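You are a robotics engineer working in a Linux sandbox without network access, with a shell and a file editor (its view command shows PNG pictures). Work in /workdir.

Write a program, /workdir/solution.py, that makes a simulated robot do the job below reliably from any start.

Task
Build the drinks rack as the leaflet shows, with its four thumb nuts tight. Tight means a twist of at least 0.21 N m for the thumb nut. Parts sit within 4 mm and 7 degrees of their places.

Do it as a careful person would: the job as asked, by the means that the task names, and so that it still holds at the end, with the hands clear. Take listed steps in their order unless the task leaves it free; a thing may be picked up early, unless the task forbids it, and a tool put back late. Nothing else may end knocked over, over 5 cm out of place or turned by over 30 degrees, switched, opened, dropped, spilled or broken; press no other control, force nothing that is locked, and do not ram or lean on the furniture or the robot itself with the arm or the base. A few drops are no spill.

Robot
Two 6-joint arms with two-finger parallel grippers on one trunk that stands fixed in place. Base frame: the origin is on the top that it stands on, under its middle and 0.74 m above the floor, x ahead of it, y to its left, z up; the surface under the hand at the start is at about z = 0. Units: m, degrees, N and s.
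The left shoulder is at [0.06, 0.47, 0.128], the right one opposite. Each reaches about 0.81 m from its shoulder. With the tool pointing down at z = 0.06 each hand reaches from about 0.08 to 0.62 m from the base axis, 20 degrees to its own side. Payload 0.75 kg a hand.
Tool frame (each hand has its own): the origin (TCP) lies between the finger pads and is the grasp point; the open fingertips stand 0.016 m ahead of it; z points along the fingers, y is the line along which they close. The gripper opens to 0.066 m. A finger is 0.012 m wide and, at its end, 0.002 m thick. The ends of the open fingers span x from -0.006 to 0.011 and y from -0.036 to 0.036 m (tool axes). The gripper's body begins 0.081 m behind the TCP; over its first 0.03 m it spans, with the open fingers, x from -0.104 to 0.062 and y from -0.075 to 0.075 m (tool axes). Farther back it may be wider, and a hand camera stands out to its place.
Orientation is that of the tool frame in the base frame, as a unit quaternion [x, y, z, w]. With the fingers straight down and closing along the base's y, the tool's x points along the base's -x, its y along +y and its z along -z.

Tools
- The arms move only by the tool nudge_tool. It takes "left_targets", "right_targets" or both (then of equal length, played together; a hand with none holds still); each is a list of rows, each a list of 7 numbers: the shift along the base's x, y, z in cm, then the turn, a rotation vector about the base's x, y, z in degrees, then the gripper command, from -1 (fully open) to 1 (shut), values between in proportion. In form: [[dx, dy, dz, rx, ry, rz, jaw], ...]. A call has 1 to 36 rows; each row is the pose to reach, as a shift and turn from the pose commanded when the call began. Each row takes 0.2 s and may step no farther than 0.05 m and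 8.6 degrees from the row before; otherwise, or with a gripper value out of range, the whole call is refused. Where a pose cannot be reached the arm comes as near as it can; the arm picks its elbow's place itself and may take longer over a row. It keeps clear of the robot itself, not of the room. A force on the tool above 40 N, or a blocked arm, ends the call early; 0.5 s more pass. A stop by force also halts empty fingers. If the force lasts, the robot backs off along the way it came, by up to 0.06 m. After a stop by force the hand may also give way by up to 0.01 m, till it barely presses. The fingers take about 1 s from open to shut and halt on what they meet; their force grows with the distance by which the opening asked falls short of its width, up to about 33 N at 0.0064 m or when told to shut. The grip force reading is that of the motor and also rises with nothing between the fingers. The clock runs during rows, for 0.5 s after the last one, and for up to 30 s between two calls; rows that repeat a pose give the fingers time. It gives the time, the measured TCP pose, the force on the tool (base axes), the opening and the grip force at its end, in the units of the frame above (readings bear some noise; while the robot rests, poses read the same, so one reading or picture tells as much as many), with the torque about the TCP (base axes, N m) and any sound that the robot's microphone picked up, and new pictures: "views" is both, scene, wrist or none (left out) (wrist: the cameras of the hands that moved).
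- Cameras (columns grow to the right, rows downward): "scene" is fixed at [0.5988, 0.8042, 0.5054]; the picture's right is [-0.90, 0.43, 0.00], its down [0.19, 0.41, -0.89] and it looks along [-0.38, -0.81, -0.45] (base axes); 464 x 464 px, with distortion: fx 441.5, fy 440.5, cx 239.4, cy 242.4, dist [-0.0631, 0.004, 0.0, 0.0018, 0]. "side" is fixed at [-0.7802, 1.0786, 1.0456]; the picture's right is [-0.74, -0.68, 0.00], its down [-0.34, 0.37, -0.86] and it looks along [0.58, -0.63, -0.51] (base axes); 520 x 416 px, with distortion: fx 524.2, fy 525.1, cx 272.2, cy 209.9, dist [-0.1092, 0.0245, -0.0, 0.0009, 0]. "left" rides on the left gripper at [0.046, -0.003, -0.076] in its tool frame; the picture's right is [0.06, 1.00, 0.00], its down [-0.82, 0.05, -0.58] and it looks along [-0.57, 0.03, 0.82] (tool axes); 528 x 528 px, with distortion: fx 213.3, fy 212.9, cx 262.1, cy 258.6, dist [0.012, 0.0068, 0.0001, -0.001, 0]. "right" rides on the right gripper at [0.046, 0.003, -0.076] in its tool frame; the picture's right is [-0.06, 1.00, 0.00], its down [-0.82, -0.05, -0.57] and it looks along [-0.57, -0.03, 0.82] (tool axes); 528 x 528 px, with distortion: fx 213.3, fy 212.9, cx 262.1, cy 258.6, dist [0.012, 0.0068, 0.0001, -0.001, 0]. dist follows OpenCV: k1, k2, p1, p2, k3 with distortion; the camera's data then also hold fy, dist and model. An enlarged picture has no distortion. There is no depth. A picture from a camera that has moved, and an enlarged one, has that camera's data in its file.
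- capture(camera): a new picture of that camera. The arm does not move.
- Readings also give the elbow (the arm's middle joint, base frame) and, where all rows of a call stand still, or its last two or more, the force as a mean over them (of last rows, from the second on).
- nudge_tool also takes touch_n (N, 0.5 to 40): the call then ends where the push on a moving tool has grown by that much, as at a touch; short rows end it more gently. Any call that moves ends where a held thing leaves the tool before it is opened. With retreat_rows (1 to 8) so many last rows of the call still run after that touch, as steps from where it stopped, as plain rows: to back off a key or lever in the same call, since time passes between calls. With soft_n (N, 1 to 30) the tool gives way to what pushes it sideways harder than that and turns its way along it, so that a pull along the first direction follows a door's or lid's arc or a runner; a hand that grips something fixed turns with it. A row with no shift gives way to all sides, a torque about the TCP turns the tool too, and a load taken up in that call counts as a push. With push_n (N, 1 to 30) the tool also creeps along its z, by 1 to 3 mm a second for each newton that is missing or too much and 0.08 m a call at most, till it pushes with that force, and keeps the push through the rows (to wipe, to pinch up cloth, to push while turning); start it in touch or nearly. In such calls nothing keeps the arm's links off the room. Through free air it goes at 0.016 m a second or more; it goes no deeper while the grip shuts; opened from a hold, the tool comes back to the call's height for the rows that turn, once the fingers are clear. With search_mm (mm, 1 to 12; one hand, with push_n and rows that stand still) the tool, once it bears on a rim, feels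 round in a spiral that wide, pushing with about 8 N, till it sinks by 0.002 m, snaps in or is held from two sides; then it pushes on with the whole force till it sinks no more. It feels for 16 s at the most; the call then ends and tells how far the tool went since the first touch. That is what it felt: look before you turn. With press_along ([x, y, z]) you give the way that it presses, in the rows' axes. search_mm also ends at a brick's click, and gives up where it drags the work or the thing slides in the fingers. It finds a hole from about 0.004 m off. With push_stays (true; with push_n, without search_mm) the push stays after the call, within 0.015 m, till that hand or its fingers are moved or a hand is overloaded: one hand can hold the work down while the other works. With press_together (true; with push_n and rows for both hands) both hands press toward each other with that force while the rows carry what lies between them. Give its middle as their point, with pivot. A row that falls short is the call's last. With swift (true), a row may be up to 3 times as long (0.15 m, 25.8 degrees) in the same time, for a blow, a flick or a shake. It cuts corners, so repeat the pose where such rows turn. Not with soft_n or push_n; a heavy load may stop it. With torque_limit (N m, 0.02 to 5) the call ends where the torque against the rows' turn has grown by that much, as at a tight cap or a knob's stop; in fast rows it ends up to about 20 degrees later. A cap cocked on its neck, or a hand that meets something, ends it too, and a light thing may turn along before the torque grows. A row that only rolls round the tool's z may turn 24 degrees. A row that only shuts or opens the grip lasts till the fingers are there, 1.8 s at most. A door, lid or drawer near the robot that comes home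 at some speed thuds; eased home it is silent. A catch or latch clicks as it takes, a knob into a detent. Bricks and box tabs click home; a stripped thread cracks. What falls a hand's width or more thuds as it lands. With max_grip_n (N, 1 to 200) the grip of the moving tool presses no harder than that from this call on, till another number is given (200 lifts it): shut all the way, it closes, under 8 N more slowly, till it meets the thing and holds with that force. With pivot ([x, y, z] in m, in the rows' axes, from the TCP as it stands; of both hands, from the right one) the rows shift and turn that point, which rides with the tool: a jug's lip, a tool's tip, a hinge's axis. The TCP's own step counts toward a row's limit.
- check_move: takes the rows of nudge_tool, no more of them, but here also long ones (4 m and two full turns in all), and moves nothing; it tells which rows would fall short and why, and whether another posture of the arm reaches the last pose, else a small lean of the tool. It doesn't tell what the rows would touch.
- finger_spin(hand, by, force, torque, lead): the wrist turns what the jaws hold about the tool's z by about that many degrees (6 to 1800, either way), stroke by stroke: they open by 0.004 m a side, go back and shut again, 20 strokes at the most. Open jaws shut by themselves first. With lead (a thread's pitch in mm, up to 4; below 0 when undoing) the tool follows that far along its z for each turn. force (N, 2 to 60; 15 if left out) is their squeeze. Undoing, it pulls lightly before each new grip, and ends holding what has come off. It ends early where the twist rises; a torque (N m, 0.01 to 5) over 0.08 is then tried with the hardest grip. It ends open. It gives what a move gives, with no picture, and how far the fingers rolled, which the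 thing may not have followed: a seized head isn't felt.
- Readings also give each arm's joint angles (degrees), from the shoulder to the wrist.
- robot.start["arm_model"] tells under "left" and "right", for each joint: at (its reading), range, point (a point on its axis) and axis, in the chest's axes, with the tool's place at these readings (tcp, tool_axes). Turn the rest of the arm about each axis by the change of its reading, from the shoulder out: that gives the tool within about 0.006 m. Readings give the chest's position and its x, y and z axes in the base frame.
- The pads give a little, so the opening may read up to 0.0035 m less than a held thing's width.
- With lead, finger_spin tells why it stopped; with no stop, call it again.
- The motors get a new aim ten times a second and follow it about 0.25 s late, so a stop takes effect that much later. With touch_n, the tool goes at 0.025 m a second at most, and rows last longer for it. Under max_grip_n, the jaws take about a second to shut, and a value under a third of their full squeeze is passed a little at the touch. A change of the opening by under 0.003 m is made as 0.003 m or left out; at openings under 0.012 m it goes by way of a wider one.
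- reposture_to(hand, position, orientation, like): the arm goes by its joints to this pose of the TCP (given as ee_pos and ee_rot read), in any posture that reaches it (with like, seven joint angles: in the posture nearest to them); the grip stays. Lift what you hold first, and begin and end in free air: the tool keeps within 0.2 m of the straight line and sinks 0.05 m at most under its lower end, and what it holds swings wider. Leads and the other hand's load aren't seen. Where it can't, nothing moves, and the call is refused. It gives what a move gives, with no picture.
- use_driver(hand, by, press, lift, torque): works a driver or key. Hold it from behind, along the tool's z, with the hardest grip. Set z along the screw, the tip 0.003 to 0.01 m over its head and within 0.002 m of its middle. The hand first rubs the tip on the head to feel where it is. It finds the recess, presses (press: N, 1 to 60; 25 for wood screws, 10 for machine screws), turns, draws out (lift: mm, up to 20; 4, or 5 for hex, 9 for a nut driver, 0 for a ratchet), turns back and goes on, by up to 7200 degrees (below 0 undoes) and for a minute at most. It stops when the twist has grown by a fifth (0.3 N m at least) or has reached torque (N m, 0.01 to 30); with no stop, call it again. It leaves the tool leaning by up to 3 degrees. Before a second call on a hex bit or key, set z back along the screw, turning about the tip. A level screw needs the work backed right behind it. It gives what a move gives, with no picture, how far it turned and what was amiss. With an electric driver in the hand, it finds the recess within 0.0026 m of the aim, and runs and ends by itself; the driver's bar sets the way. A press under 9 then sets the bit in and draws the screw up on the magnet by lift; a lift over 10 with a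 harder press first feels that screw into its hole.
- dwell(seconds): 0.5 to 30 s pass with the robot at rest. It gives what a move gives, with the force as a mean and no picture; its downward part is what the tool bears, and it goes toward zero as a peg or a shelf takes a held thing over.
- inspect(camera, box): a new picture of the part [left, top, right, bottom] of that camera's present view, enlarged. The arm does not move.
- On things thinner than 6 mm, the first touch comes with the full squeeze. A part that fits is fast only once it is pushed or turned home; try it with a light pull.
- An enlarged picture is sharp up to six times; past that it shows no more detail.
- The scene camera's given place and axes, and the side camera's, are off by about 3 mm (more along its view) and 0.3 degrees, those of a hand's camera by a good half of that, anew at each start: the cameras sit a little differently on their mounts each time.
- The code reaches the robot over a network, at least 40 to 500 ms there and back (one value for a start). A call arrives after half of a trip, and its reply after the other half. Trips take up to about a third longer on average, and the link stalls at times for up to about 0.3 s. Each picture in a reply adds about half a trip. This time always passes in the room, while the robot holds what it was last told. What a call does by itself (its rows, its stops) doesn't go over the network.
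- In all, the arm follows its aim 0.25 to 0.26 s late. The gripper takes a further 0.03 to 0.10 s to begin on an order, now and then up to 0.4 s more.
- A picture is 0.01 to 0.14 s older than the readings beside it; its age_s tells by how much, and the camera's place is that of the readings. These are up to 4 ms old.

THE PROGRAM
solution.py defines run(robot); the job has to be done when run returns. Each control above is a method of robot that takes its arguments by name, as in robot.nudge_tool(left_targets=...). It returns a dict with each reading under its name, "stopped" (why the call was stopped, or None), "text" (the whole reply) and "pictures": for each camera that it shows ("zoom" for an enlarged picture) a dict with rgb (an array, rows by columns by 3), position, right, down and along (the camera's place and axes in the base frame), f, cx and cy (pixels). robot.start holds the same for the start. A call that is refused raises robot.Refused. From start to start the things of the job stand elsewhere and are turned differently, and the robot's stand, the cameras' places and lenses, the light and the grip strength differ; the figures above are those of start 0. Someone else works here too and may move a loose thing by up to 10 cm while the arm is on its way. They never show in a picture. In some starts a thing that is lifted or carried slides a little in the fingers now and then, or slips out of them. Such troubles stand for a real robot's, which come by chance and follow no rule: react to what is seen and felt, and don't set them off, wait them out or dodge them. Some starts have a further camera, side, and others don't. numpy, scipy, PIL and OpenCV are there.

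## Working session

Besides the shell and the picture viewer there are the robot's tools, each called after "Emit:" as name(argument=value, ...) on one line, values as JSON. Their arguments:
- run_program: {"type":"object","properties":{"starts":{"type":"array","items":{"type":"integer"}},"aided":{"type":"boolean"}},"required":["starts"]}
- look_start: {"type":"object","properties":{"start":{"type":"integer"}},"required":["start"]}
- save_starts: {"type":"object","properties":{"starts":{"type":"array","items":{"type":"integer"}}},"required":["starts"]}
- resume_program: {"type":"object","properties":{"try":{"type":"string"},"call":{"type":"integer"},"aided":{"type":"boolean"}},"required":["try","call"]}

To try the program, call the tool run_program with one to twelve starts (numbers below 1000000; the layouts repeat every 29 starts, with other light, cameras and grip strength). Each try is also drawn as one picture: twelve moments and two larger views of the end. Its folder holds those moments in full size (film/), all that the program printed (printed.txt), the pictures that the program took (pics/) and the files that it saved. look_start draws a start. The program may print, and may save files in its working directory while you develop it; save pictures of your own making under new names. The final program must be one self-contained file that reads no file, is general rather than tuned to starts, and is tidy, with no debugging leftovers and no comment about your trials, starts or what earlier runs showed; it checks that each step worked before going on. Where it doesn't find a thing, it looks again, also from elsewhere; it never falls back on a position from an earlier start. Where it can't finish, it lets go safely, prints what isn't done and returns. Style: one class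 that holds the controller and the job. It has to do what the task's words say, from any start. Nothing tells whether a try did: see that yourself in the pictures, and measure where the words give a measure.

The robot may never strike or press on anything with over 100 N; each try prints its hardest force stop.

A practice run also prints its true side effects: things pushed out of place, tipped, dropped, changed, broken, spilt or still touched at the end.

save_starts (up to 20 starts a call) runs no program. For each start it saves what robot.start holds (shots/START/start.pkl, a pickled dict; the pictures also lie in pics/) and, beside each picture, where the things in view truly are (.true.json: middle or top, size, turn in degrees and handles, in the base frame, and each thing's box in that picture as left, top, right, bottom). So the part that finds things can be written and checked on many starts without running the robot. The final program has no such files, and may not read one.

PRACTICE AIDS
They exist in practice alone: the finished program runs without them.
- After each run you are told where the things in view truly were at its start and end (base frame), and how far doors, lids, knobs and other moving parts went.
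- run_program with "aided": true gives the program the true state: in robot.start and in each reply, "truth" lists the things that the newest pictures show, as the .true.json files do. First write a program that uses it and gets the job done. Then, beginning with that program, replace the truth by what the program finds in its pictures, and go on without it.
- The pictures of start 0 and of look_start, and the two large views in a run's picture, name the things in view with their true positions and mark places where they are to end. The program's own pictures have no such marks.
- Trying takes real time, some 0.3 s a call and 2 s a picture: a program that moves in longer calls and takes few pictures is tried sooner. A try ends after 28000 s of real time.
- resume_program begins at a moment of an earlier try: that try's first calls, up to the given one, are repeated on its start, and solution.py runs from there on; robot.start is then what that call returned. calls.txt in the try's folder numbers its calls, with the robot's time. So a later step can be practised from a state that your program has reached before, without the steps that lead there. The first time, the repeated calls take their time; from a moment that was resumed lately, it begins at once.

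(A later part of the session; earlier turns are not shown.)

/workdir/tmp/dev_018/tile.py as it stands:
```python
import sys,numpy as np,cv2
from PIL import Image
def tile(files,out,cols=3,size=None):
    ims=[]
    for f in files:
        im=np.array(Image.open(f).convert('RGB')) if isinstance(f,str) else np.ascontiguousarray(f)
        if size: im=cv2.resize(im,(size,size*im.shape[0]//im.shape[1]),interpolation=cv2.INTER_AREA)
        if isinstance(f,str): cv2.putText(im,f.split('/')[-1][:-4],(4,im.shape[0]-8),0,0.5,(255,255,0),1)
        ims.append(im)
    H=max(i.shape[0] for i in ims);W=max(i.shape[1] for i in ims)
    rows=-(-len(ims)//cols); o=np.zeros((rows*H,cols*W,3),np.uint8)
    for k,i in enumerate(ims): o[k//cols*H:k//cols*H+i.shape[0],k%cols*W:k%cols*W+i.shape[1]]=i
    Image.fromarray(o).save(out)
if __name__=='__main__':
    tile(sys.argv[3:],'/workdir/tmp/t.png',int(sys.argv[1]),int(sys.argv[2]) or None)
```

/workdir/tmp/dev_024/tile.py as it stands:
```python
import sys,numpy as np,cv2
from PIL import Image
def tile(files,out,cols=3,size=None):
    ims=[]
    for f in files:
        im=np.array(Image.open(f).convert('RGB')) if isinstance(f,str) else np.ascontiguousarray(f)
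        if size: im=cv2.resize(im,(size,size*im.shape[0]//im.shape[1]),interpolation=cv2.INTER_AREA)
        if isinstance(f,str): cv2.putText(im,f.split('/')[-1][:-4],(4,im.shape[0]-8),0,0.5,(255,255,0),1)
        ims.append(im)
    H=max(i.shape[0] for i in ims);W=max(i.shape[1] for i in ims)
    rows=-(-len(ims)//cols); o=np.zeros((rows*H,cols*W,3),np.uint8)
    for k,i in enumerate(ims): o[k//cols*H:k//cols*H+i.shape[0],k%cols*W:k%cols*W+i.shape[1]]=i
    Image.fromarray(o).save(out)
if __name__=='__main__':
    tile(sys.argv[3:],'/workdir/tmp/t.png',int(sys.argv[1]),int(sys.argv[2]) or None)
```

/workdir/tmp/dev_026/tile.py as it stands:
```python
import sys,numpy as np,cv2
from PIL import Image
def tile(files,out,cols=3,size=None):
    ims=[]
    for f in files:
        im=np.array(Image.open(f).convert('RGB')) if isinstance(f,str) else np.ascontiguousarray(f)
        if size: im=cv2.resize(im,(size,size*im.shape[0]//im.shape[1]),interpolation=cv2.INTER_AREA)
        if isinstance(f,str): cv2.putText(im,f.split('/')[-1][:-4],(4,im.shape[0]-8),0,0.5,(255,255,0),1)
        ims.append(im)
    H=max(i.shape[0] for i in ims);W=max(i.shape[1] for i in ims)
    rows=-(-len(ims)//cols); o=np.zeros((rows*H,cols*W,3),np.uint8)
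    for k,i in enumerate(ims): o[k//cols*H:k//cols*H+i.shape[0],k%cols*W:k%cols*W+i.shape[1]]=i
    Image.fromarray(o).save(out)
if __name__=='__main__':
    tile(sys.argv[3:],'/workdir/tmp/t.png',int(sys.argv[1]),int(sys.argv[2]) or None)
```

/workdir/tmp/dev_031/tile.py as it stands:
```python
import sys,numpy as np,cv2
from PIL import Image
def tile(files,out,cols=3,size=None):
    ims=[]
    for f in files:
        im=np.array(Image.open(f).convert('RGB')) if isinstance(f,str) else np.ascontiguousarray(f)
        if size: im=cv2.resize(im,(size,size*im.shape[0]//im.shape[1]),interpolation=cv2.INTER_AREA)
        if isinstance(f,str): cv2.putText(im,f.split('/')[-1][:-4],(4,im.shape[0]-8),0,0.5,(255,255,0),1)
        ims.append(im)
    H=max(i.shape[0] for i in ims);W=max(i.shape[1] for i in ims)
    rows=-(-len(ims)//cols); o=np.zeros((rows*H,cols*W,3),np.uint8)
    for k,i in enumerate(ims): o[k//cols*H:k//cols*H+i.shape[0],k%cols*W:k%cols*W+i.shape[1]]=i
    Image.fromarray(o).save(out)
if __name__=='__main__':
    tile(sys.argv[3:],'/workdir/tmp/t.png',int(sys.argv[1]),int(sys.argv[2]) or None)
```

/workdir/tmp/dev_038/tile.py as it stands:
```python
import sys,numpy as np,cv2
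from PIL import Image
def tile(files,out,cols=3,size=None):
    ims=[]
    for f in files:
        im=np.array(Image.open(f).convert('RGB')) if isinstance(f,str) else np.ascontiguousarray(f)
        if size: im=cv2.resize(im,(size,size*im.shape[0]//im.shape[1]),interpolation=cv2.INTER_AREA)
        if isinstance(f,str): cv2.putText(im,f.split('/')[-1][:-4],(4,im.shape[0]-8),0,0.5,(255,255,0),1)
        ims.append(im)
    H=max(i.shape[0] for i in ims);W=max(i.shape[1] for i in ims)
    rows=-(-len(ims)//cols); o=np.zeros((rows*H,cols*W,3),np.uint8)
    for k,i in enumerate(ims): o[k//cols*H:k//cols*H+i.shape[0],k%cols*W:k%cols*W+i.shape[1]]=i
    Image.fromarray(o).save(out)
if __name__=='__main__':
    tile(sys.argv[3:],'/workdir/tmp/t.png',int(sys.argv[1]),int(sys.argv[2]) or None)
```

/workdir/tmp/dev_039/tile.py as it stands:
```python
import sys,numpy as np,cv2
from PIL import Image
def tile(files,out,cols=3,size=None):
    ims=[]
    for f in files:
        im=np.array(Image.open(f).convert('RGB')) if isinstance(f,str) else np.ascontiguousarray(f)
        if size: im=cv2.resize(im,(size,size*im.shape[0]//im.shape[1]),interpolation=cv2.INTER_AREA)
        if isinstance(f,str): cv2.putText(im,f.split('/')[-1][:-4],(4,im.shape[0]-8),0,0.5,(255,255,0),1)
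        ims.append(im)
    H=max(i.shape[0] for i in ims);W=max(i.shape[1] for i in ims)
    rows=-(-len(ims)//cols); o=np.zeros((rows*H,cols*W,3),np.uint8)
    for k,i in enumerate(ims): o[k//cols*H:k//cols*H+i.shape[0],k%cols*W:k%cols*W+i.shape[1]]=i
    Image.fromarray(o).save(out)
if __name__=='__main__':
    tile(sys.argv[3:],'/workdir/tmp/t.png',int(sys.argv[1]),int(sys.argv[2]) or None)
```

```bash
cd /workdir/dev; sed -n 261,520p skills.py; cat job.py
```

```text
        self.park(self.other(arm))
        arm.opening = FULL_OPEN
        self.travel(arm, self.approach(arm, thing, pinch.grip))
        self.locate(arm, thing)
        T, arm.opening = self.where(thing) @ pinch.grip.T, FULL_OPEN - .01
        for back in (.03, .01, 0):
            self.glide(arm, T @ pose((0, 0, -back)), free=False)
        self.set_fingers(arm, 0)
        self.log('  pinched', arm.width, self.miss(arm, T, PAD) * U)
        thing.T = pose(pinch.way) @ thing.T
        self.lose(thing)
        self.glide(arm, pose(pinch.way) @ self.where(arm), .004, free=False)
        arm.opening = FULL_OPEN - .01
        self.let_go(arm)

    def take(self, arm, thing, grip):
        """Closes the fingers on a thing, which may be in the other hand. Gives the tool's pose."""
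        arm.opening, arm.grip = FULL_OPEN, grip
        self.travel(arm, self.approach(arm, thing, grip))
        if thing.parent is self.other(arm):
            self.measure(self.photograph(arm, self.corners(thing), .03), thing, least=.7)
            T, arm.opening = self.where(thing) @ grip.T, min(grip.width + .018, FULL_OPEN)
        else:
            self.locate(arm, thing)
            T = self.where(thing) @ grip.T
            arm.opening = self.fits(arm, T, grip, self.obstacles(arm, [thing], both=False)) or grip.width + .01
        self.glide(arm, T @ pose((0, 0, -.028)))
        if thing.parent is None:
            self.locate(arm, thing)
            T = self.where(thing) @ grip.T
        self.line_up(arm, T @ pose((0, 0, -.006)), -T[:3, 2], PAD, within=1.2 * MM, turned=1.5 * DEG)
        self.glide(arm, T, free=False)
        self.set_fingers(arm, 0)
        self.log('  gripped', arm.width, arm.squeeze, self.miss(arm, T, PAD) * U)
        if not self.holds(arm):
            raise RuntimeError(f'the fingers missed the {thing.kind}')
        off = untwist(inverse(self.where(arm)) @ T, PAD) * [1, 0, 1, 0, 1, 0]
        self.believe(thing, twist(off, PAD) @ inverse(grip.T), GRIPPED, arm, pose(PAD))
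        return T

    def pick(self, arm, thing, grip):
        parent = thing.parent
        T = self.take(arm, thing, grip)
        thing.origin = parent, inverse(self.where(parent)) @ T @ inverse(grip.T)
        self.glide(arm, raised(T, DEPTH[thing.kind]), .006, free=False)
        self.glide(arm, raised(T, DEPTH[thing.kind] + .025), .012, free=False)
        if thing.kind not in ('divider', 'sign'):
            self.gauge(arm, thing)

    def hand_over(self, thing, plan):
        """Passes a held thing to the other hand, which takes it by its usual grip."""
        giver, taker = plan.take.arm, plan.put.arm
        self.travel(giver, self.posture(giver, plan.meeting @ plan.take.grip.T))
        self.gauge(giver, thing)
        if self.watch(taker, thing):
            self.gauge(giver, thing, self.photograph(taker, self.corners(thing), .03))
        self.take(taker, thing, plan.put.grip)
        thing.origin = thing.errand.parent, thing.errand.slot
        self.let_go(giver)
        self.park(giver)

    def let_go(self, arm):
        self.set_fingers(arm, max(arm.opening, arm.width + .013))
        self.glide(arm, self.where(arm) @ pose((0, 0, -.03)), free=False)
        self.glide(arm, self.where(arm) @ pose((0, 0, -.035)), .015, free=False)

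    def end_on(self, arm, hover):
        """A way that brings the deck lengthwise over the posts, where a fall would leave it face up; or None."""
        along = self.base.T[:3, 1]
        offset = along @ (self.where(arm) - hover)[:3, 3]
        path = self.line(arm, pose(np.sign(offset) * .35 * along) @ hover, hover, .045) if abs(offset) > .2 else None
        room, load = self.obstacles(arm), self.load(arm)
        if path is None or any(self.clearance(arm, q, room, arm.width, load) < .006 for q in path):
            return None
        corners = self.route(arm, path[0])
        self.log('END ON', corners is not None)
        return corners and corners + path[1:]

    def put(self, arm, thing, parent, slot):
        """Sets a held thing into its slot on parent, or down on the table, and lets go of it."""
        depth, eye, drift = DEPTH[thing.kind], arm, np.zeros(3)
        near = None if parent is None else self.surroundings(parent, slot)
        fine = (.4 * MM, .2 * DEG) if thing is self.deck else (.7 * MM, 1 * DEG)

        def tool(height):
            return pose(drift + height * UP) @ self.where(parent) @ slot @ inverse(thing.T)

        def miss():
            return self.miss(arm, tool(0), thing.T[:3, 3])

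        def short():
            feet = np.c_[CORNERS, [FLOOR] * 4] * MM if thing is self.deck else np.zeros((1, 3))
            return max(self.miss(arm, tool(0), point)[2] for point in apply(thing.T, feet))

        hover = self.eased(arm, tool(depth + .028))
        if hover is None:
            raise RuntimeError('a place is out of reach')
        corners = self.end_on(arm, hover) if thing is self.deck and parent is not None else None
        self.travel(arm, self.posture(arm, hover), corners)
        for attempt in range(8 if thing.kind == 'nut' else 5):
            if eye is arm and parent is not None and (thing.kind in FACES or attempt == 2):
                if self.watch(self.other(arm), thing, near):
                    eye = self.other(arm)
            if attempt in (2, 4) and parent is not None:
                self.loosen(self.base, doubts(2, 0, 0, .5))
                self.track(self.photograph(eye), parent)
            self.take_aim(eye, arm, thing, parent, near)
            if eye is not arm:
                self.glide(arm, tool(depth + .018))
                self.take_aim(eye, arm, thing, parent, near)
            if parent is not None:
                self.line_up(arm, tool(depth + .004), UP, thing.T[:3, 3], *fine)
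            for push in (None, -5 * UP):
                self.glide(arm, tool(max(depth - .007, 0)), .004, free=False, push=push)
                self.log('  entered', miss() * U, self.reply[arm.name + '_ft_force'])
                if miss()[2] < depth - .003:
                    self.glide(arm, tool(0), .005, push=-4 * UP)
                    self.log('  seated', miss() * U, self.reply[arm.name + '_ft_force'])
                    break
            self.take_aim(eye, arm, thing, parent, near)
            self.log('  short', miss() * U)
            if short() < (.009 if thing is self.deck else .003):
                break
            if thing.kind == 'nut':
                drift = spin(2, attempt * 144 * DEG)[0] * (1.5 if attempt < 5 else .7) * MM
            else:
                drift = np.clip(drift + miss()[:3], -1.5 * MM, 1.5 * MM) * [1, 1, 0] * (attempt % 2 == 0)
            self.glide(arm, tool(depth + .028), free=False)
        else:
            raise RuntimeError(f'the {thing.kind} does not go in')
        self.believe(thing, slot, SEATED, parent)
        self.let_go(arm)
        self.confirm(thing, None if eye is arm and thing.kind in FACES else eye)

    @staticmethod
    def sits(thing, slot):
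        off = untwist(inverse(slot) @ thing.T, middle_of(thing))
        return (max(np.hypot(*off[:2]), off[2]) < 3.2 * MM
                and np.linalg.norm(off[3:5] if thing.kind == 'nut' else off[3:]) < 6 * DEG)

    def confirm(self, thing, eye=None):
        """Makes sure that a thing sits where it is believed to; looks from elsewhere before it says otherwise."""
        parent, slot, seen = thing.parent, thing.T, None
        nearest = self.nearest_arm(self.where(thing)[:3, 3])
        for attempt, eye in list(enumerate((eye, nearest, self.other(nearest))))[eye is None:]:
            self.believe(thing, slot, SEATED, parent)
            if attempt:
                self.park(self.other(eye))
                if not self.watch(eye, thing):
                    continue
            view = self.photograph(eye, self.corners(thing), .03)
            if parent is not None:
                self.track(view, parent)
            if self.measure(view, thing, [raised(slot, .005)] * (thing.kind in FACES)):
                seen = thing.T
                self.log('check', thing)
                self.log('  placed', untwist(inverse(slot) @ thing.T, middle_of(thing)) * U)
                if parent is None or self.sits(thing, slot):
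                    return
        if seen is None:
            self.lose(thing, fallen=True)
        else:
            self.believe(thing, seen, SEATED, parent)
        raise RuntimeError(f'the {thing.kind} does not sit in its place')

    # ------------------------------------------------------------ nuts

    def roll(self, arm, angle, step=6 * DEG, **options):
        """Turns the wrist until it reads angle, nodding so that a gripped nut stays in place. False if stopped."""
        aim, nod = arm.rest if arm.aim is None else arm.aim, OFF_AXIS / HAND * (arm.opening == 0)
        arm.rest = np.r_[arm.rest[:5], angle]
        angles = np.linspace(arm.q[5], angle, int(abs(angle - arm.q[5]) / step) + 2)[1:]
        return self.play(arm, [np.r_[aim[:4], aim[4] + nod * (np.cos(aim[5]) - np.cos(a)), a] for a in angles], **options)

    def wrist_torque(self, arm):
        return -self.where(arm)[:3, 2] @ self.reply[arm.name + '_ft_torque']

    def grip_nut(self, arm, nut):
        """Takes hold of a nut on its stud, with the wrist turned back. False if it didn't show there."""
        def tool(height):
            foot = self.where(nut)[:3, 3] + max(NUT_SEAT + 2 * MM - nut.T[2, 3], 0) * UP
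            axes = pointing(np.arctan2(*(foot - arm.shoulder)[1::-1]), 0) @ spin(2, -SWEEP / 2)
            return pose(foot + (height + .0125) * UP - axes @ (OFF_AXIS, 0, PAD[2]), axes)

        def miss():
            return self.miss(arm, tool(0), PAD)[:3]

        arm.opening = NUT_SPAN
        if np.linalg.norm(miss()) > .03:
            self.travel(arm, self.posture(arm, self.eased(arm, tool(.04))))
            self.glide(arm, tool(.015))
        else:
            if miss()[2] < -2 * MM:
                self.glide(arm, raised(self.where(arm), .015), free=False)
            self.roll(arm, -SWEEP / 2, 16 * DEG)
        self.loosen(self.base, doubts(.8, 0, 0, .2))
        self.loosen(nut, doubts(.3, .4, .5, 0))
        if not self.measure(self.photograph(arm, self.corners(nut), .02), nut, least=.45):
            self.let_go(arm)
            self.confirm(nut, arm)
            return False
        if np.hypot(*miss()[:2]) > 1.5 * MM or not -2.5 * MM < miss()[2] < (2.5 + 1.5 * (nut.T[2, 3] > NUT_SEAT + MM)) * MM:
            self.line_up(arm, tool(0), UP, PAD, 1.2 * MM, 2 * DEG, 1.8 * MM)
        self.set_fingers(arm, 0)
        if nut.T[2, 3] > NUT_SEAT + 4.5 * MM:
            self.glide(arm, raised(self.where(arm), -1.5 * MM), push=-4 * UP)
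        self.log('  SCREW height', round(nut.T[2, 3] * 1000 - FLOOR, 2), 'miss', self.miss(arm, tool(0), PAD) * U, arm.width, arm.squeeze)
        return True

    def wrench(self, arm, nut):
        """One stroke on a gripped nut; gives the highest twist that it bore.

        Near the deck the wrist goes in small steps, as its torque is only read well at rest."""
        slack = (nut.T[2, 3] - NUT_SEAT - .6 * MM) / PITCH * 2 * np.pi
        start, width, twists = arm.q[5], arm.width, [0]
        while arm.q[5] < SWEEP / 2 - 5 * DEG and self.holds(arm) and arm.width > width - MM:
            free = min(start + slack, SWEEP / 2)
            if len(twists) > 1 and twists[-1] < .07 and free > arm.q[5] + 20 * DEG:
                if not self.roll(arm, free, torque_limit=.1):
                    slack = 0
                    continue
                arm.idle.append(self.wrist_torque(arm))
            else:
                self.roll(arm, arm.q[5] + (12 if twists[-1] < .07 else 6 if twists[-1] < .18 else 4) * DEG)
            twists.append(self.wrist_torque(arm) - np.median(arm.idle))
            if twists[-1] > TIGHT - .05:
                self.take_readings(self.robot.dwell(seconds=.5))
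                twists[-1] = (twists[-1] + self.wrist_torque(arm) - np.median(arm.idle)) / 2
            self.log('    twist', round((arm.q[5] - start) / DEG), round(twists[-1], 3), arm.width, np.round(self.reply[arm.name + '_ft_force'], 0), round(np.median(arm.idle), 3))
            if twists[-1] > TIGHT or max(twists[:-2], default=0) > max(.18, *twists[-2:]):
                break
        nut.T = raised(nut.T, -PITCH * (arm.q[5] - start) / (2 * np.pi))
        self.set_fingers(arm, NUT_SPAN)
        return max(twists)

    def tighten(self, arm, nut):
        """Runs a nut down its stud and pulls it tight: to the aim, or several times as hard as the fingers can."""
        surplus = 0
        for _ in range(18):
            if self.grip_nut(arm, nut):
                most = self.wrench(arm, nut)
                surplus += max(most - ASKED, 0)
                if (most > TIGHT or surplus > .15) and nut.T[2, 3] < NUT_SEAT + 1.5 * MM:
                    self.let_go(arm)
                    return
        raise RuntimeError('a nut does not get tight')
from skills import *


class Job(Skills):
    def __init__(self, robot):
        self.wake_up(robot)
        self.furnish()
        self.troubles = (RuntimeError, robot.Refused)
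        self.base, self.deck, self.tray, self.leaflet = map(self.new_thing, ('base', 'deck', 'tray', 'leaflet'))
        for kind, places in (('divider', TRAY_DIVIDERS), ('post', TRAY_POSTS), ('sign', [(0, 0)])):
            for at in places:
                self.new_thing(kind, pose(np.r_[at, 8] * MM), doubts(.5, .1, .3, .5), self.tray)
        for kind in TAG_COLOURS + ('nut',) * 4:
            self.new_thing(kind)
        self.deck_home = None
        self.write_steps()

    # ------------------------------------------------------------ the job

    def write_steps(self):
        base, deck = self.base, self.deck
        steps = ([(kind, base, (*at, FLOOR)) for kind, at in zip(TAG_COLOURS[:3], TAG_SLOTS)]
                 + [('divider', base, (*at, FLOOR)) for at in DIVIDER_SLOTS]
                 + [('post', base, (*at, FLOOR)) for at in CORNERS]
                 + [('check', base, (0, 0, 0)), ('deck', base, (0, 0, 153))]
                 + [('nut', deck, (*at, FLOOR + 6)) for at in CORNERS]
                 + [('sign', deck, (*SIGN_SLOT, FLOOR))]
                 + [('divider', deck, (*at, FLOOR)) for at in DIVIDER_SLOTS]
                 + [(kind, deck, (*at, FLOOR)) for kind, at in zip(TAG_COLOURS[3:], TAG_SLOTS)]
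                 + [('check', deck, (0, 0, 0))])
        self.steps = [Record(kind=kind, parent=parent, slot=pose(np.array(at) * MM), thing=None, done=False, tries=0)
                      for kind, parent, at in steps]

    def goals(self, step):
        turns = TURNS.get(step.kind, 2)
        return [self.where(step.parent) @ step.slot @ pose(axes=spin(2, 2 * np.pi * k / turns)) for k in range(turns)]

    def spare(self, kinds):
        return [thing for thing in self.everything
                if thing.kind in kinds and not any(thing is step.thing for step in self.steps)]

    def carry(self, thing, plan, parent):
        """Takes a thing to the planned place on parent, or on the table."""
        self.log('PLAN', thing.kind, plan.take.arm.name, plan.put.arm.name, 'tilt', plan.take.grip.tilt, round(plan.take.grip.width, 3), round(plan.cost, 1), parent is None, self.where(thing)[:3, 3] * 1000, plan.place[:3, 3] * 1000)
        thing.errand = Record(arm=plan.put.arm, parent=parent, slot=inverse(self.where(parent)) @ plan.place)
        try:
            self.park(self.other(plan.take.arm))
            self.pick(plan.take.arm, thing, plan.take.grip)
            if plan.put.arm is not plan.take.arm:
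                self.hand_over(thing, plan)
            self.put(plan.put.arm, thing, parent, thing.errand.slot)
        except self.troubles:
            plan.put.grip.cost += .7
            raise

    def find(self, things):
        """Makes sure that it is known where the things are, and which way up."""
        self.survey(things)
        for thing in things:
            if thing.fallen:
                self.examine(thing)

    def bring_forward(self):
        """Takes the small parts that the rack is going to hide to the table's front."""
        for thing in self.spare(SMALL):
            self.find([thing])
            x, y, _ = (inverse(self.base.T) @ self.where(thing))[:3, 3]
            if x > .05 and abs(y) < .2:
                plan = self.plan(thing, list(islice(self.halts(thing), 72)))
                if plan is not None:
                    self.carry(thing, plan, None)

    def fetch(self, step):
        """Takes a spare part to the step's place, or to a halt on its way there."""
        spare = self.spare([step.kind])
        self.find([step.parent] + spare)
        slots = [inverse(self.where(step.parent)) @ goal for goal in self.goals(step)]
        for thing in spare:
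            if thing.parent is step.parent and any(self.sits(thing, slot) for slot in slots):
                thing.errand.slot = next(slot for slot in slots if self.sits(thing, slot))
                self.confirm(thing)
                step.thing = thing
                return
        plans = [(self.plan(thing, self.goals(step)), thing) for thing in spare]
        plans = [(plan, thing) for plan, thing in plans if plan is not None]
        if not plans:
            self.draw_out(spare[self.random.integers(len(spare))])
            return
        plan, thing = min(plans, key=lambda entry: entry[0].cost - 20 * self.on_rack(entry[1]))
        self.carry(thing, plan, None if plan.halt else step.parent)
        if not plan.halt:
            step.thing = thing

    def on_rack(self, thing):
        """Whether a spare part lies on the rack, where it is in the way."""
        return (np.abs((inverse(self.base.T) @ self.where(thing))[:2, 3]) < self.base.shape.high[:2]).all()

    def clear_rack(self):
        """Takes the deck, if it has fallen among the lower parts, by way of the posts back to where it lay."""
        deck = self.deck
        self.find([deck])
        if deck.parent is None and self.on_rack(deck):
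            seats = self.goals(next(step for step in self.steps if step.kind == 'deck'))
            for goals, parent in ((seats, self.base), ([self.deck_home], None)):
                plan = self.plan(deck, goals)
                if plan is not None:
                    self.carry(deck, plan, None if plan.halt else parent)
        elif self.deck_home is None:
            self.deck_home = deck.T

    def check(self, parent):
        """Looks over the parts that stand on a plate, and takes up the step of any that has left its place again."""
        for step in self.steps:
            if step.parent is parent and step.done and step.kind not in ('check', 'deck', 'nut'):
                thing = step.thing
                self.believe(thing, thing.errand.slot, SEATED, parent)
                near = [arm for arm in self.arms if self.seen(arm, self.where(arm), thing) > .4
                        and np.linalg.norm((self.camera(arm) - self.where(thing))[:3, 3]) < .3]
                step.thing, step.done = None, False
                self.confirm(thing, near[0] if near else None)
                step.thing, step.done = thing, True

    def carry_out(self, step):
        if step.kind == 'check':
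            self.clear_rack()
            if step.parent is self.deck or self.deck.parent is None:
                self.check(step.parent)
            step.done = True
            return
        if step.kind == 'post':
            self.bring_forward()
        if step.thing is None or step.thing.T is None:
            step.thing = None
            self.fetch(step)
        if step.thing is not None:
            if step.kind == 'nut':
                self.tighten(step.thing.errand.arm, step.thing)
            step.done = True

    def recover(self):
        """After a mishap: puts back what a hand holds, draws the hands back and doubts where the plates are."""
        for arm in self.arms:
            thing = self.held(arm)
            try:
                if thing is not None:
                    self.put(arm, thing, *thing.origin)
            except self.troubles as trouble:
                self.log('TROUBLE in recovery', trouble)
                if thing.parent is arm:
                    self.lose(thing, fallen=True)
            try:
                if self.clearance(arm, arm.q, self.obstacles(arm), arm.width) < .02 or arm.opening < .01:
                    self.let_go(arm)
            except self.troubles as trouble:
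                self.log('TROUBLE in recovery', trouble)
                arm.lost = True
        for thing in (self.base, self.tray):
            if thing.T is not None:
                self.loosen(thing, doubts(2, 0, 0, 1))
        for step in self.steps:
            if step.kind == 'check' and self.deck.fallen:
                step.done = False

    def build(self):
        """Goes through the leaflet's steps in order, trying each again until it has worked."""
        surveyed = False
        while (step := next((step for step in self.steps if not step.done), None)) and step.tries < 14:
            step.tries += 1
            try:
                if not surveyed:
                    surveyed = True
                    self.survey(self.everything, thorough=True)
                self.carry_out(step)
            except self.troubles as trouble:
                self.log('TROUBLE', trouble)
                print(f'Trying again: {trouble}.')
                self.recover()
            if step.done:
                self.caution = 0
                self.log('step')
        for arm in self.arms:
            try:
                self.park(arm)
            except self.troubles as trouble:
                print(f'The {arm.name} hand stays where it is: {trouble}.')
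        left = [f'{step.kind} on the {step.parent.kind}' for step in self.steps if not step.done]
        print('Not done: ' + ', '.join(left) + '.' if left else 'The rack is built.')
```

```bash
cd /workdir; python3 dev/tile.py 4 400 runs/043_start16/fit29[3-9].jpg runs/043_start16/fit30[0-4].jpg; grep -n "pic29[0-9]\|pic30[0-5]\|entered\|seated\|short\|TROUBLE\|ASTRAY" runs/043_start16/out.txt | tail -150 | awk -F: '$1>0' | cut -c1-220 | grep -n "" | sed -n '1,400p' | tail -70
```

```text
81:885:1449.6 #560   pic297 left nut score 0.16 n 142 surprise 1.6 [ 1.86  0.13  0.33  0.5  -0.49 -0.11] REJECT
82:886:1453.1 #562   pic298 left base score 0.30 n 213 surprise 1.2 [ 0.75 -0.44  0.07  0.04  0.12 -0.01] REJECT
83:887:1453.1 #562   pic298 left deck score 0.30 n 213 surprise 1.2 [ 0.49 -0.34  0.2   0.04  0.16  0.  ] REJECT
84:888:1453.1 #562 ASTRAY deck
85:889:1453.1 #563   pic299 left base score 0.83 n 353 surprise 0.3 [ 0.39 -0.34 -0.58 -0.    0.15 -0.16] 
86:890:1453.1 #563   pic298 left deck score 0.29 n 211 surprise 0.5 [ 0.12  0.08  0.09 -0.01  0.01 -0.04] REJECT
87:891:1453.1 #563   pic298 left nut score 0.14 n 146 surprise 1.1 [ 0.91 -0.14  0.2   0.46 -0.76 -0.92] REJECT
88:892:1465.4 #566   pic300 right base score 0.22 n 201 surprise 0.9 [-0.43 -0.19 -0.12  0.03 -0.15  0.05] REJECT
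89:893:1465.4 #566   pic300 right deck score 0.27 n 201 surprise 1.0 [-0.35 -0.17  0.12  0.06 -0.17  0.08] REJECT
90:894:1465.4 #566 ASTRAY deck
91:895:1465.4 #567   pic301 right base score 0.56 n 141 surprise 1.1 [-0.41 -0.37  0.21  0.12 -0.13  0.03] 
92:896:1465.4 #567   pic301 right base score 0.53 n 141 surprise 2.7 [ 0.   -0.31 -0.24  0.35  6.26 -1.93] 
93:897:1465.4 #567   pic301 right base score 0.41 n 151 surprise 2.7 [-0.98  0.07 -0.48 -0.33 -6.37  1.99] REJECT
94:898:1465.4 #567   pic301 right base score 0.53 n 141 surprise 3.2 [ 4.58  5.62 20.59  0.06 -0.28  0.07] 
95:899:1465.4 #567   pic301 right base score 0.50 n 141 surprise 4.1 [ 4.63  5.65 20.44  0.34  6.3  -1.94] 
96:900:1465.4 #567   pic301 right base score 0.53 n 140 surprise 4.3 [ 4.59  5.62 20.63 -0.25 -6.94  2.09] 
97:901:1465.4 #567   pic301 right base score 0.56 n 145 surprise 3.2 [ -5.32  -6.36 -20.31   0.14  -0.08   0.01] 
98:902:1465.4 #567   pic301 right base score 0.16 n 169 surprise 3.1 [ -1.39  -4.17 -14.9    0.2    5.19  -1.55] REJECT
99:903:1465.4 #567   pic301 right base score 0.21 n 188 surprise 3.5 [-12.77  -4.58 -16.53  -0.12  -3.98   1.19] REJECT
100:904:1465.4 #567   pic301 right base score 0.50 n 141 surprise 3.2 [-21.61   1.96   4.23   0.04  -0.39   0.05] REJECT
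101:905:1465.4 #567   pic301 right base score 0.47 n 139 surprise 4.1 [-21.68   2.     4.14   0.34   6.26  -1.97] REJECT
102:906:1465.4 #567   pic301 right base score 0.25 n 108 surprise 1.3 [-0.48  0.08  0.2  -0.13 -3.12  0.96] REJECT
103:907:1465.4 #567   pic301 right base score 0.51 n 140 surprise 4.4 [-16.93   8.    24.71  -0.01  -0.42   0.08] 
104:908:1465.4 #567   pic301 right base score 0.34 n 140 surprise 3.2 [-7.68  6.   18.95  0.09  2.31 -0.72] REJECT
105:909:1465.4 #567   pic301 right base score 0.24 n 108 surprise 3.6 [ 7.98  5.5  19.08 -0.27 -4.68  1.48] REJECT
106:910:1465.4 #567   pic301 right base score 0.09 n 138 surprise 2.5 [ -6.26  -3.62 -12.45  -0.11  -3.44   1.03] REJECT
107:911:1465.4 #567   pic301 right base score 0.15 n 153 surprise 1.5 [-2.97 -2.35 -7.81 -0.05 -2.    0.62] REJECT
108:912:1465.4 #567   pic301 right base score 0.07 n 275 surprise 0.7 [-3.57  0.94  2.51 -0.04 -0.6   0.18] REJECT
109:913:1465.4 #567   pic301 right base score 0.56 n 142 surprise 3.2 [21.03 -2.7  -4.08  0.13 -0.09  0.06] 
110:914:1465.4 #567   pic301 right base score 0.51 n 141 surprise 4.2 [21.11 -2.69 -4.25  0.41  6.5  -1.95] 
111:915:1465.4 #567   pic301 right base score 0.40 n 151 surprise 3.9 [18.66 -2.33 -3.16 -0.1  -5.86  1.88] REJECT
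112:916:1465.4 #567   pic301 right base score 0.54 n 141 surprise 4.5 [26.01  3.28 16.36  0.09 -0.2   0.08] 
113:917:1465.4 #567   pic301 right base score 0.52 n 140 surprise 5.2 [26.19  3.29 16.13  0.36  6.33 -1.91] 
114:918:1465.4 #567   pic301 right base score 0.44 n 140 surprise 5.1 [25.82  3.55 15.75 -0.35 -6.6   2.09] REJECT
115:919:1465.4 #567   pic301 right base score 0.24 n 187 surprise 3.2 [ -3.4   -6.28 -21.29   0.06   0.33  -0.07] REJECT
116:920:1465.4 #567   pic301 right base score 0.11 n 368 surprise 0.3 [ 1.85 -0.48 -1.34 -0.   -0.01  0.01] REJECT
117:921:1465.4 #567   pic301 right base score 0.15 n 259 surprise 1.9 [ -2.71  -3.55 -12.34   0.05   1.08  -0.32] REJECT
118:922:1465.4 #567   pic300 right deck score 0.26 n 201 surprise 0.5 [-0.02  0.02  0.24  0.    0.03  0.02] REJECT
119:923:1465.4 #567   pic300 right nut score 0.16 n 146 surprise 3.9 [-1.03 -3.78 -0.8   1.44  0.35  0.93] REJECT
120:924:1465.4 #567 TROUBLE the nut does not sit in its place
121:925:1486.2 #570   pic302 left nut score 0.25 n 119 surprise 2.2 [-4.21 -4.42 -0.26 -2.33  1.19  3.43] REJECT
122:926:1486.2 #570   pic302 left nut score 0.32 n 117 surprise 2.3 [-4.33 -0.96  0.93 -1.01  3.53  5.03] REJECT
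123:927:1486.2 #570   pic302 left nut score 0.24 n 114 surprise 1.8 [-4.55 -2.13  1.84 -2.38  0.98  1.98] REJECT
124:928:1486.2 #570   pic302 left nut score 0.21 n 117 surprise 2.3 [-3.66 -4.33  0.44  0.48  1.25  4.55] REJECT
125:929:1486.2 #570   pic302 left nut score 0.28 n 116 surprise 1.7 [-4.03  2.41  3.35 -2.81 -2.28  0.26] REJECT
126:930:1496.1 #573   pic303 right nut score 0.35 n 124 surprise 4.2 [ -2.14 -11.55  -2.71   0.95   0.45   0.97] REJECT
127:931:1496.1 #573   pic303 right nut score 0.38 n 121 surprise 1.9 [-1.74 -5.29 -4.17 -0.11  0.2  -0.5 ] REJECT
128:932:1496.1 #573   pic303 right nut score 0.31 n 124 surprise 2.9 [-2.64 -6.87 -6.04  1.76  1.23  2.23] REJECT
129:933:1496.1 #573   pic303 right nut score 0.34 n 122 surprise 2.6 [-1.29 -6.83 -4.69 -3.47 -0.86 -1.76] REJECT
130:934:1496.1 #573   pic303 right nut score 0.39 n 120 surprise 1.6 [-1.29  0.59 -4.88 -2.98  0.44 -0.17] REJECT
131:935:1505.9 #576   pic304 left base score 0.80 n 572 surprise 0.3 [-0.1   0.25  0.03 -0.03 -0.07  0.05] 
132:936:1505.9 #576   pic304 left tray score 0.85 n 47 surprise 0.6 [ 1.47 -0.02  0.34  0.    0.03  0.02] REJECT
133:937:1505.9 #577   pic305 left nut score 0.44 n 142 surprise 0.8 [ 0.81 -0.22 -0.69 -0.03  2.31 -1.52] REJECT
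134:939:1505.9 #577   pic305 left nut score 0.42 n 139 surprise 1.0 [ 1.   -2.56 -0.21  1.56 -0.59 -0.49] REJECT
135:941:1505.9 #577   pic305 left nut score 0.39 n 139 surprise 0.7 [-0.11 -0.58 -1.03  0.06 -0.19  0.3 ] REJECT
136:943:1505.9 #577   pic305 left nut score 0.50 n 127 surprise 2.1 [ -2.1    1.12  -1.09 -14.05  -8.22 -16.08] REJECT
137:945:1505.9 #577   pic305 left nut score 0.35 n 141 surprise 1.8 [ 2.82  1.12  1.07  0.05  3.57 -2.13] REJECT
138:947:1505.9 #577   pic305 left nut score 0.41 n 149 surprise 1.6 [ 3.35 -0.94 -0.24  0.85 -0.29 -7.26] REJECT
139:949:1505.9 #577   pic305 left nut score 0.28 n 138 surprise 0.4 [-0.41 -0.19 -0.26 -0.09 -0.09  0.18] REJECT
140:951:1505.9 #577   pic305 left nut score 0.38 n 141 surprise 0.9 [-0.24 -1.98  0.03 -3.94  0.94 -0.21] REJECT
141:953:1505.9 #577   pic305 left nut score 0.39 n 114 surprise 1.9 [ 2.95  1.22  1.67  0.14 -7.64  5.16] REJECT
142:955:1505.9 #577   pic305 left nut score 0.45 n 119 surprise 1.2 [ 0.19 -1.   -1.07 -3.82 -7.36 -4.24] REJECT
143:957:1505.9 #577   pic305 left nut score 0.30 n 109 surprise 0.7 [-0.26 -0.52 -0.72 -0.06 -2.01  1.53] REJECT
144:959:1505.9 #577   pic305 left nut score 0.58 n 106 surprise 2.5 [ -0.1    0.06  -5.97 -27.95  -4.58   0.42] REJECT
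145:1069:1541.3 #592 TROUBLE the nut is not where it was
146:1126:1707.6 #667 TROUBLE not found: nut
147:1174:1878.4 #736 TROUBLE not found: nut
148:1228:2052.5 #814 TROUBLE not found: nut
149:1282:2230.3 #891 TROUBLE not found: nut
150:1335:2399.8 #964 TROUBLE not found: nut
```

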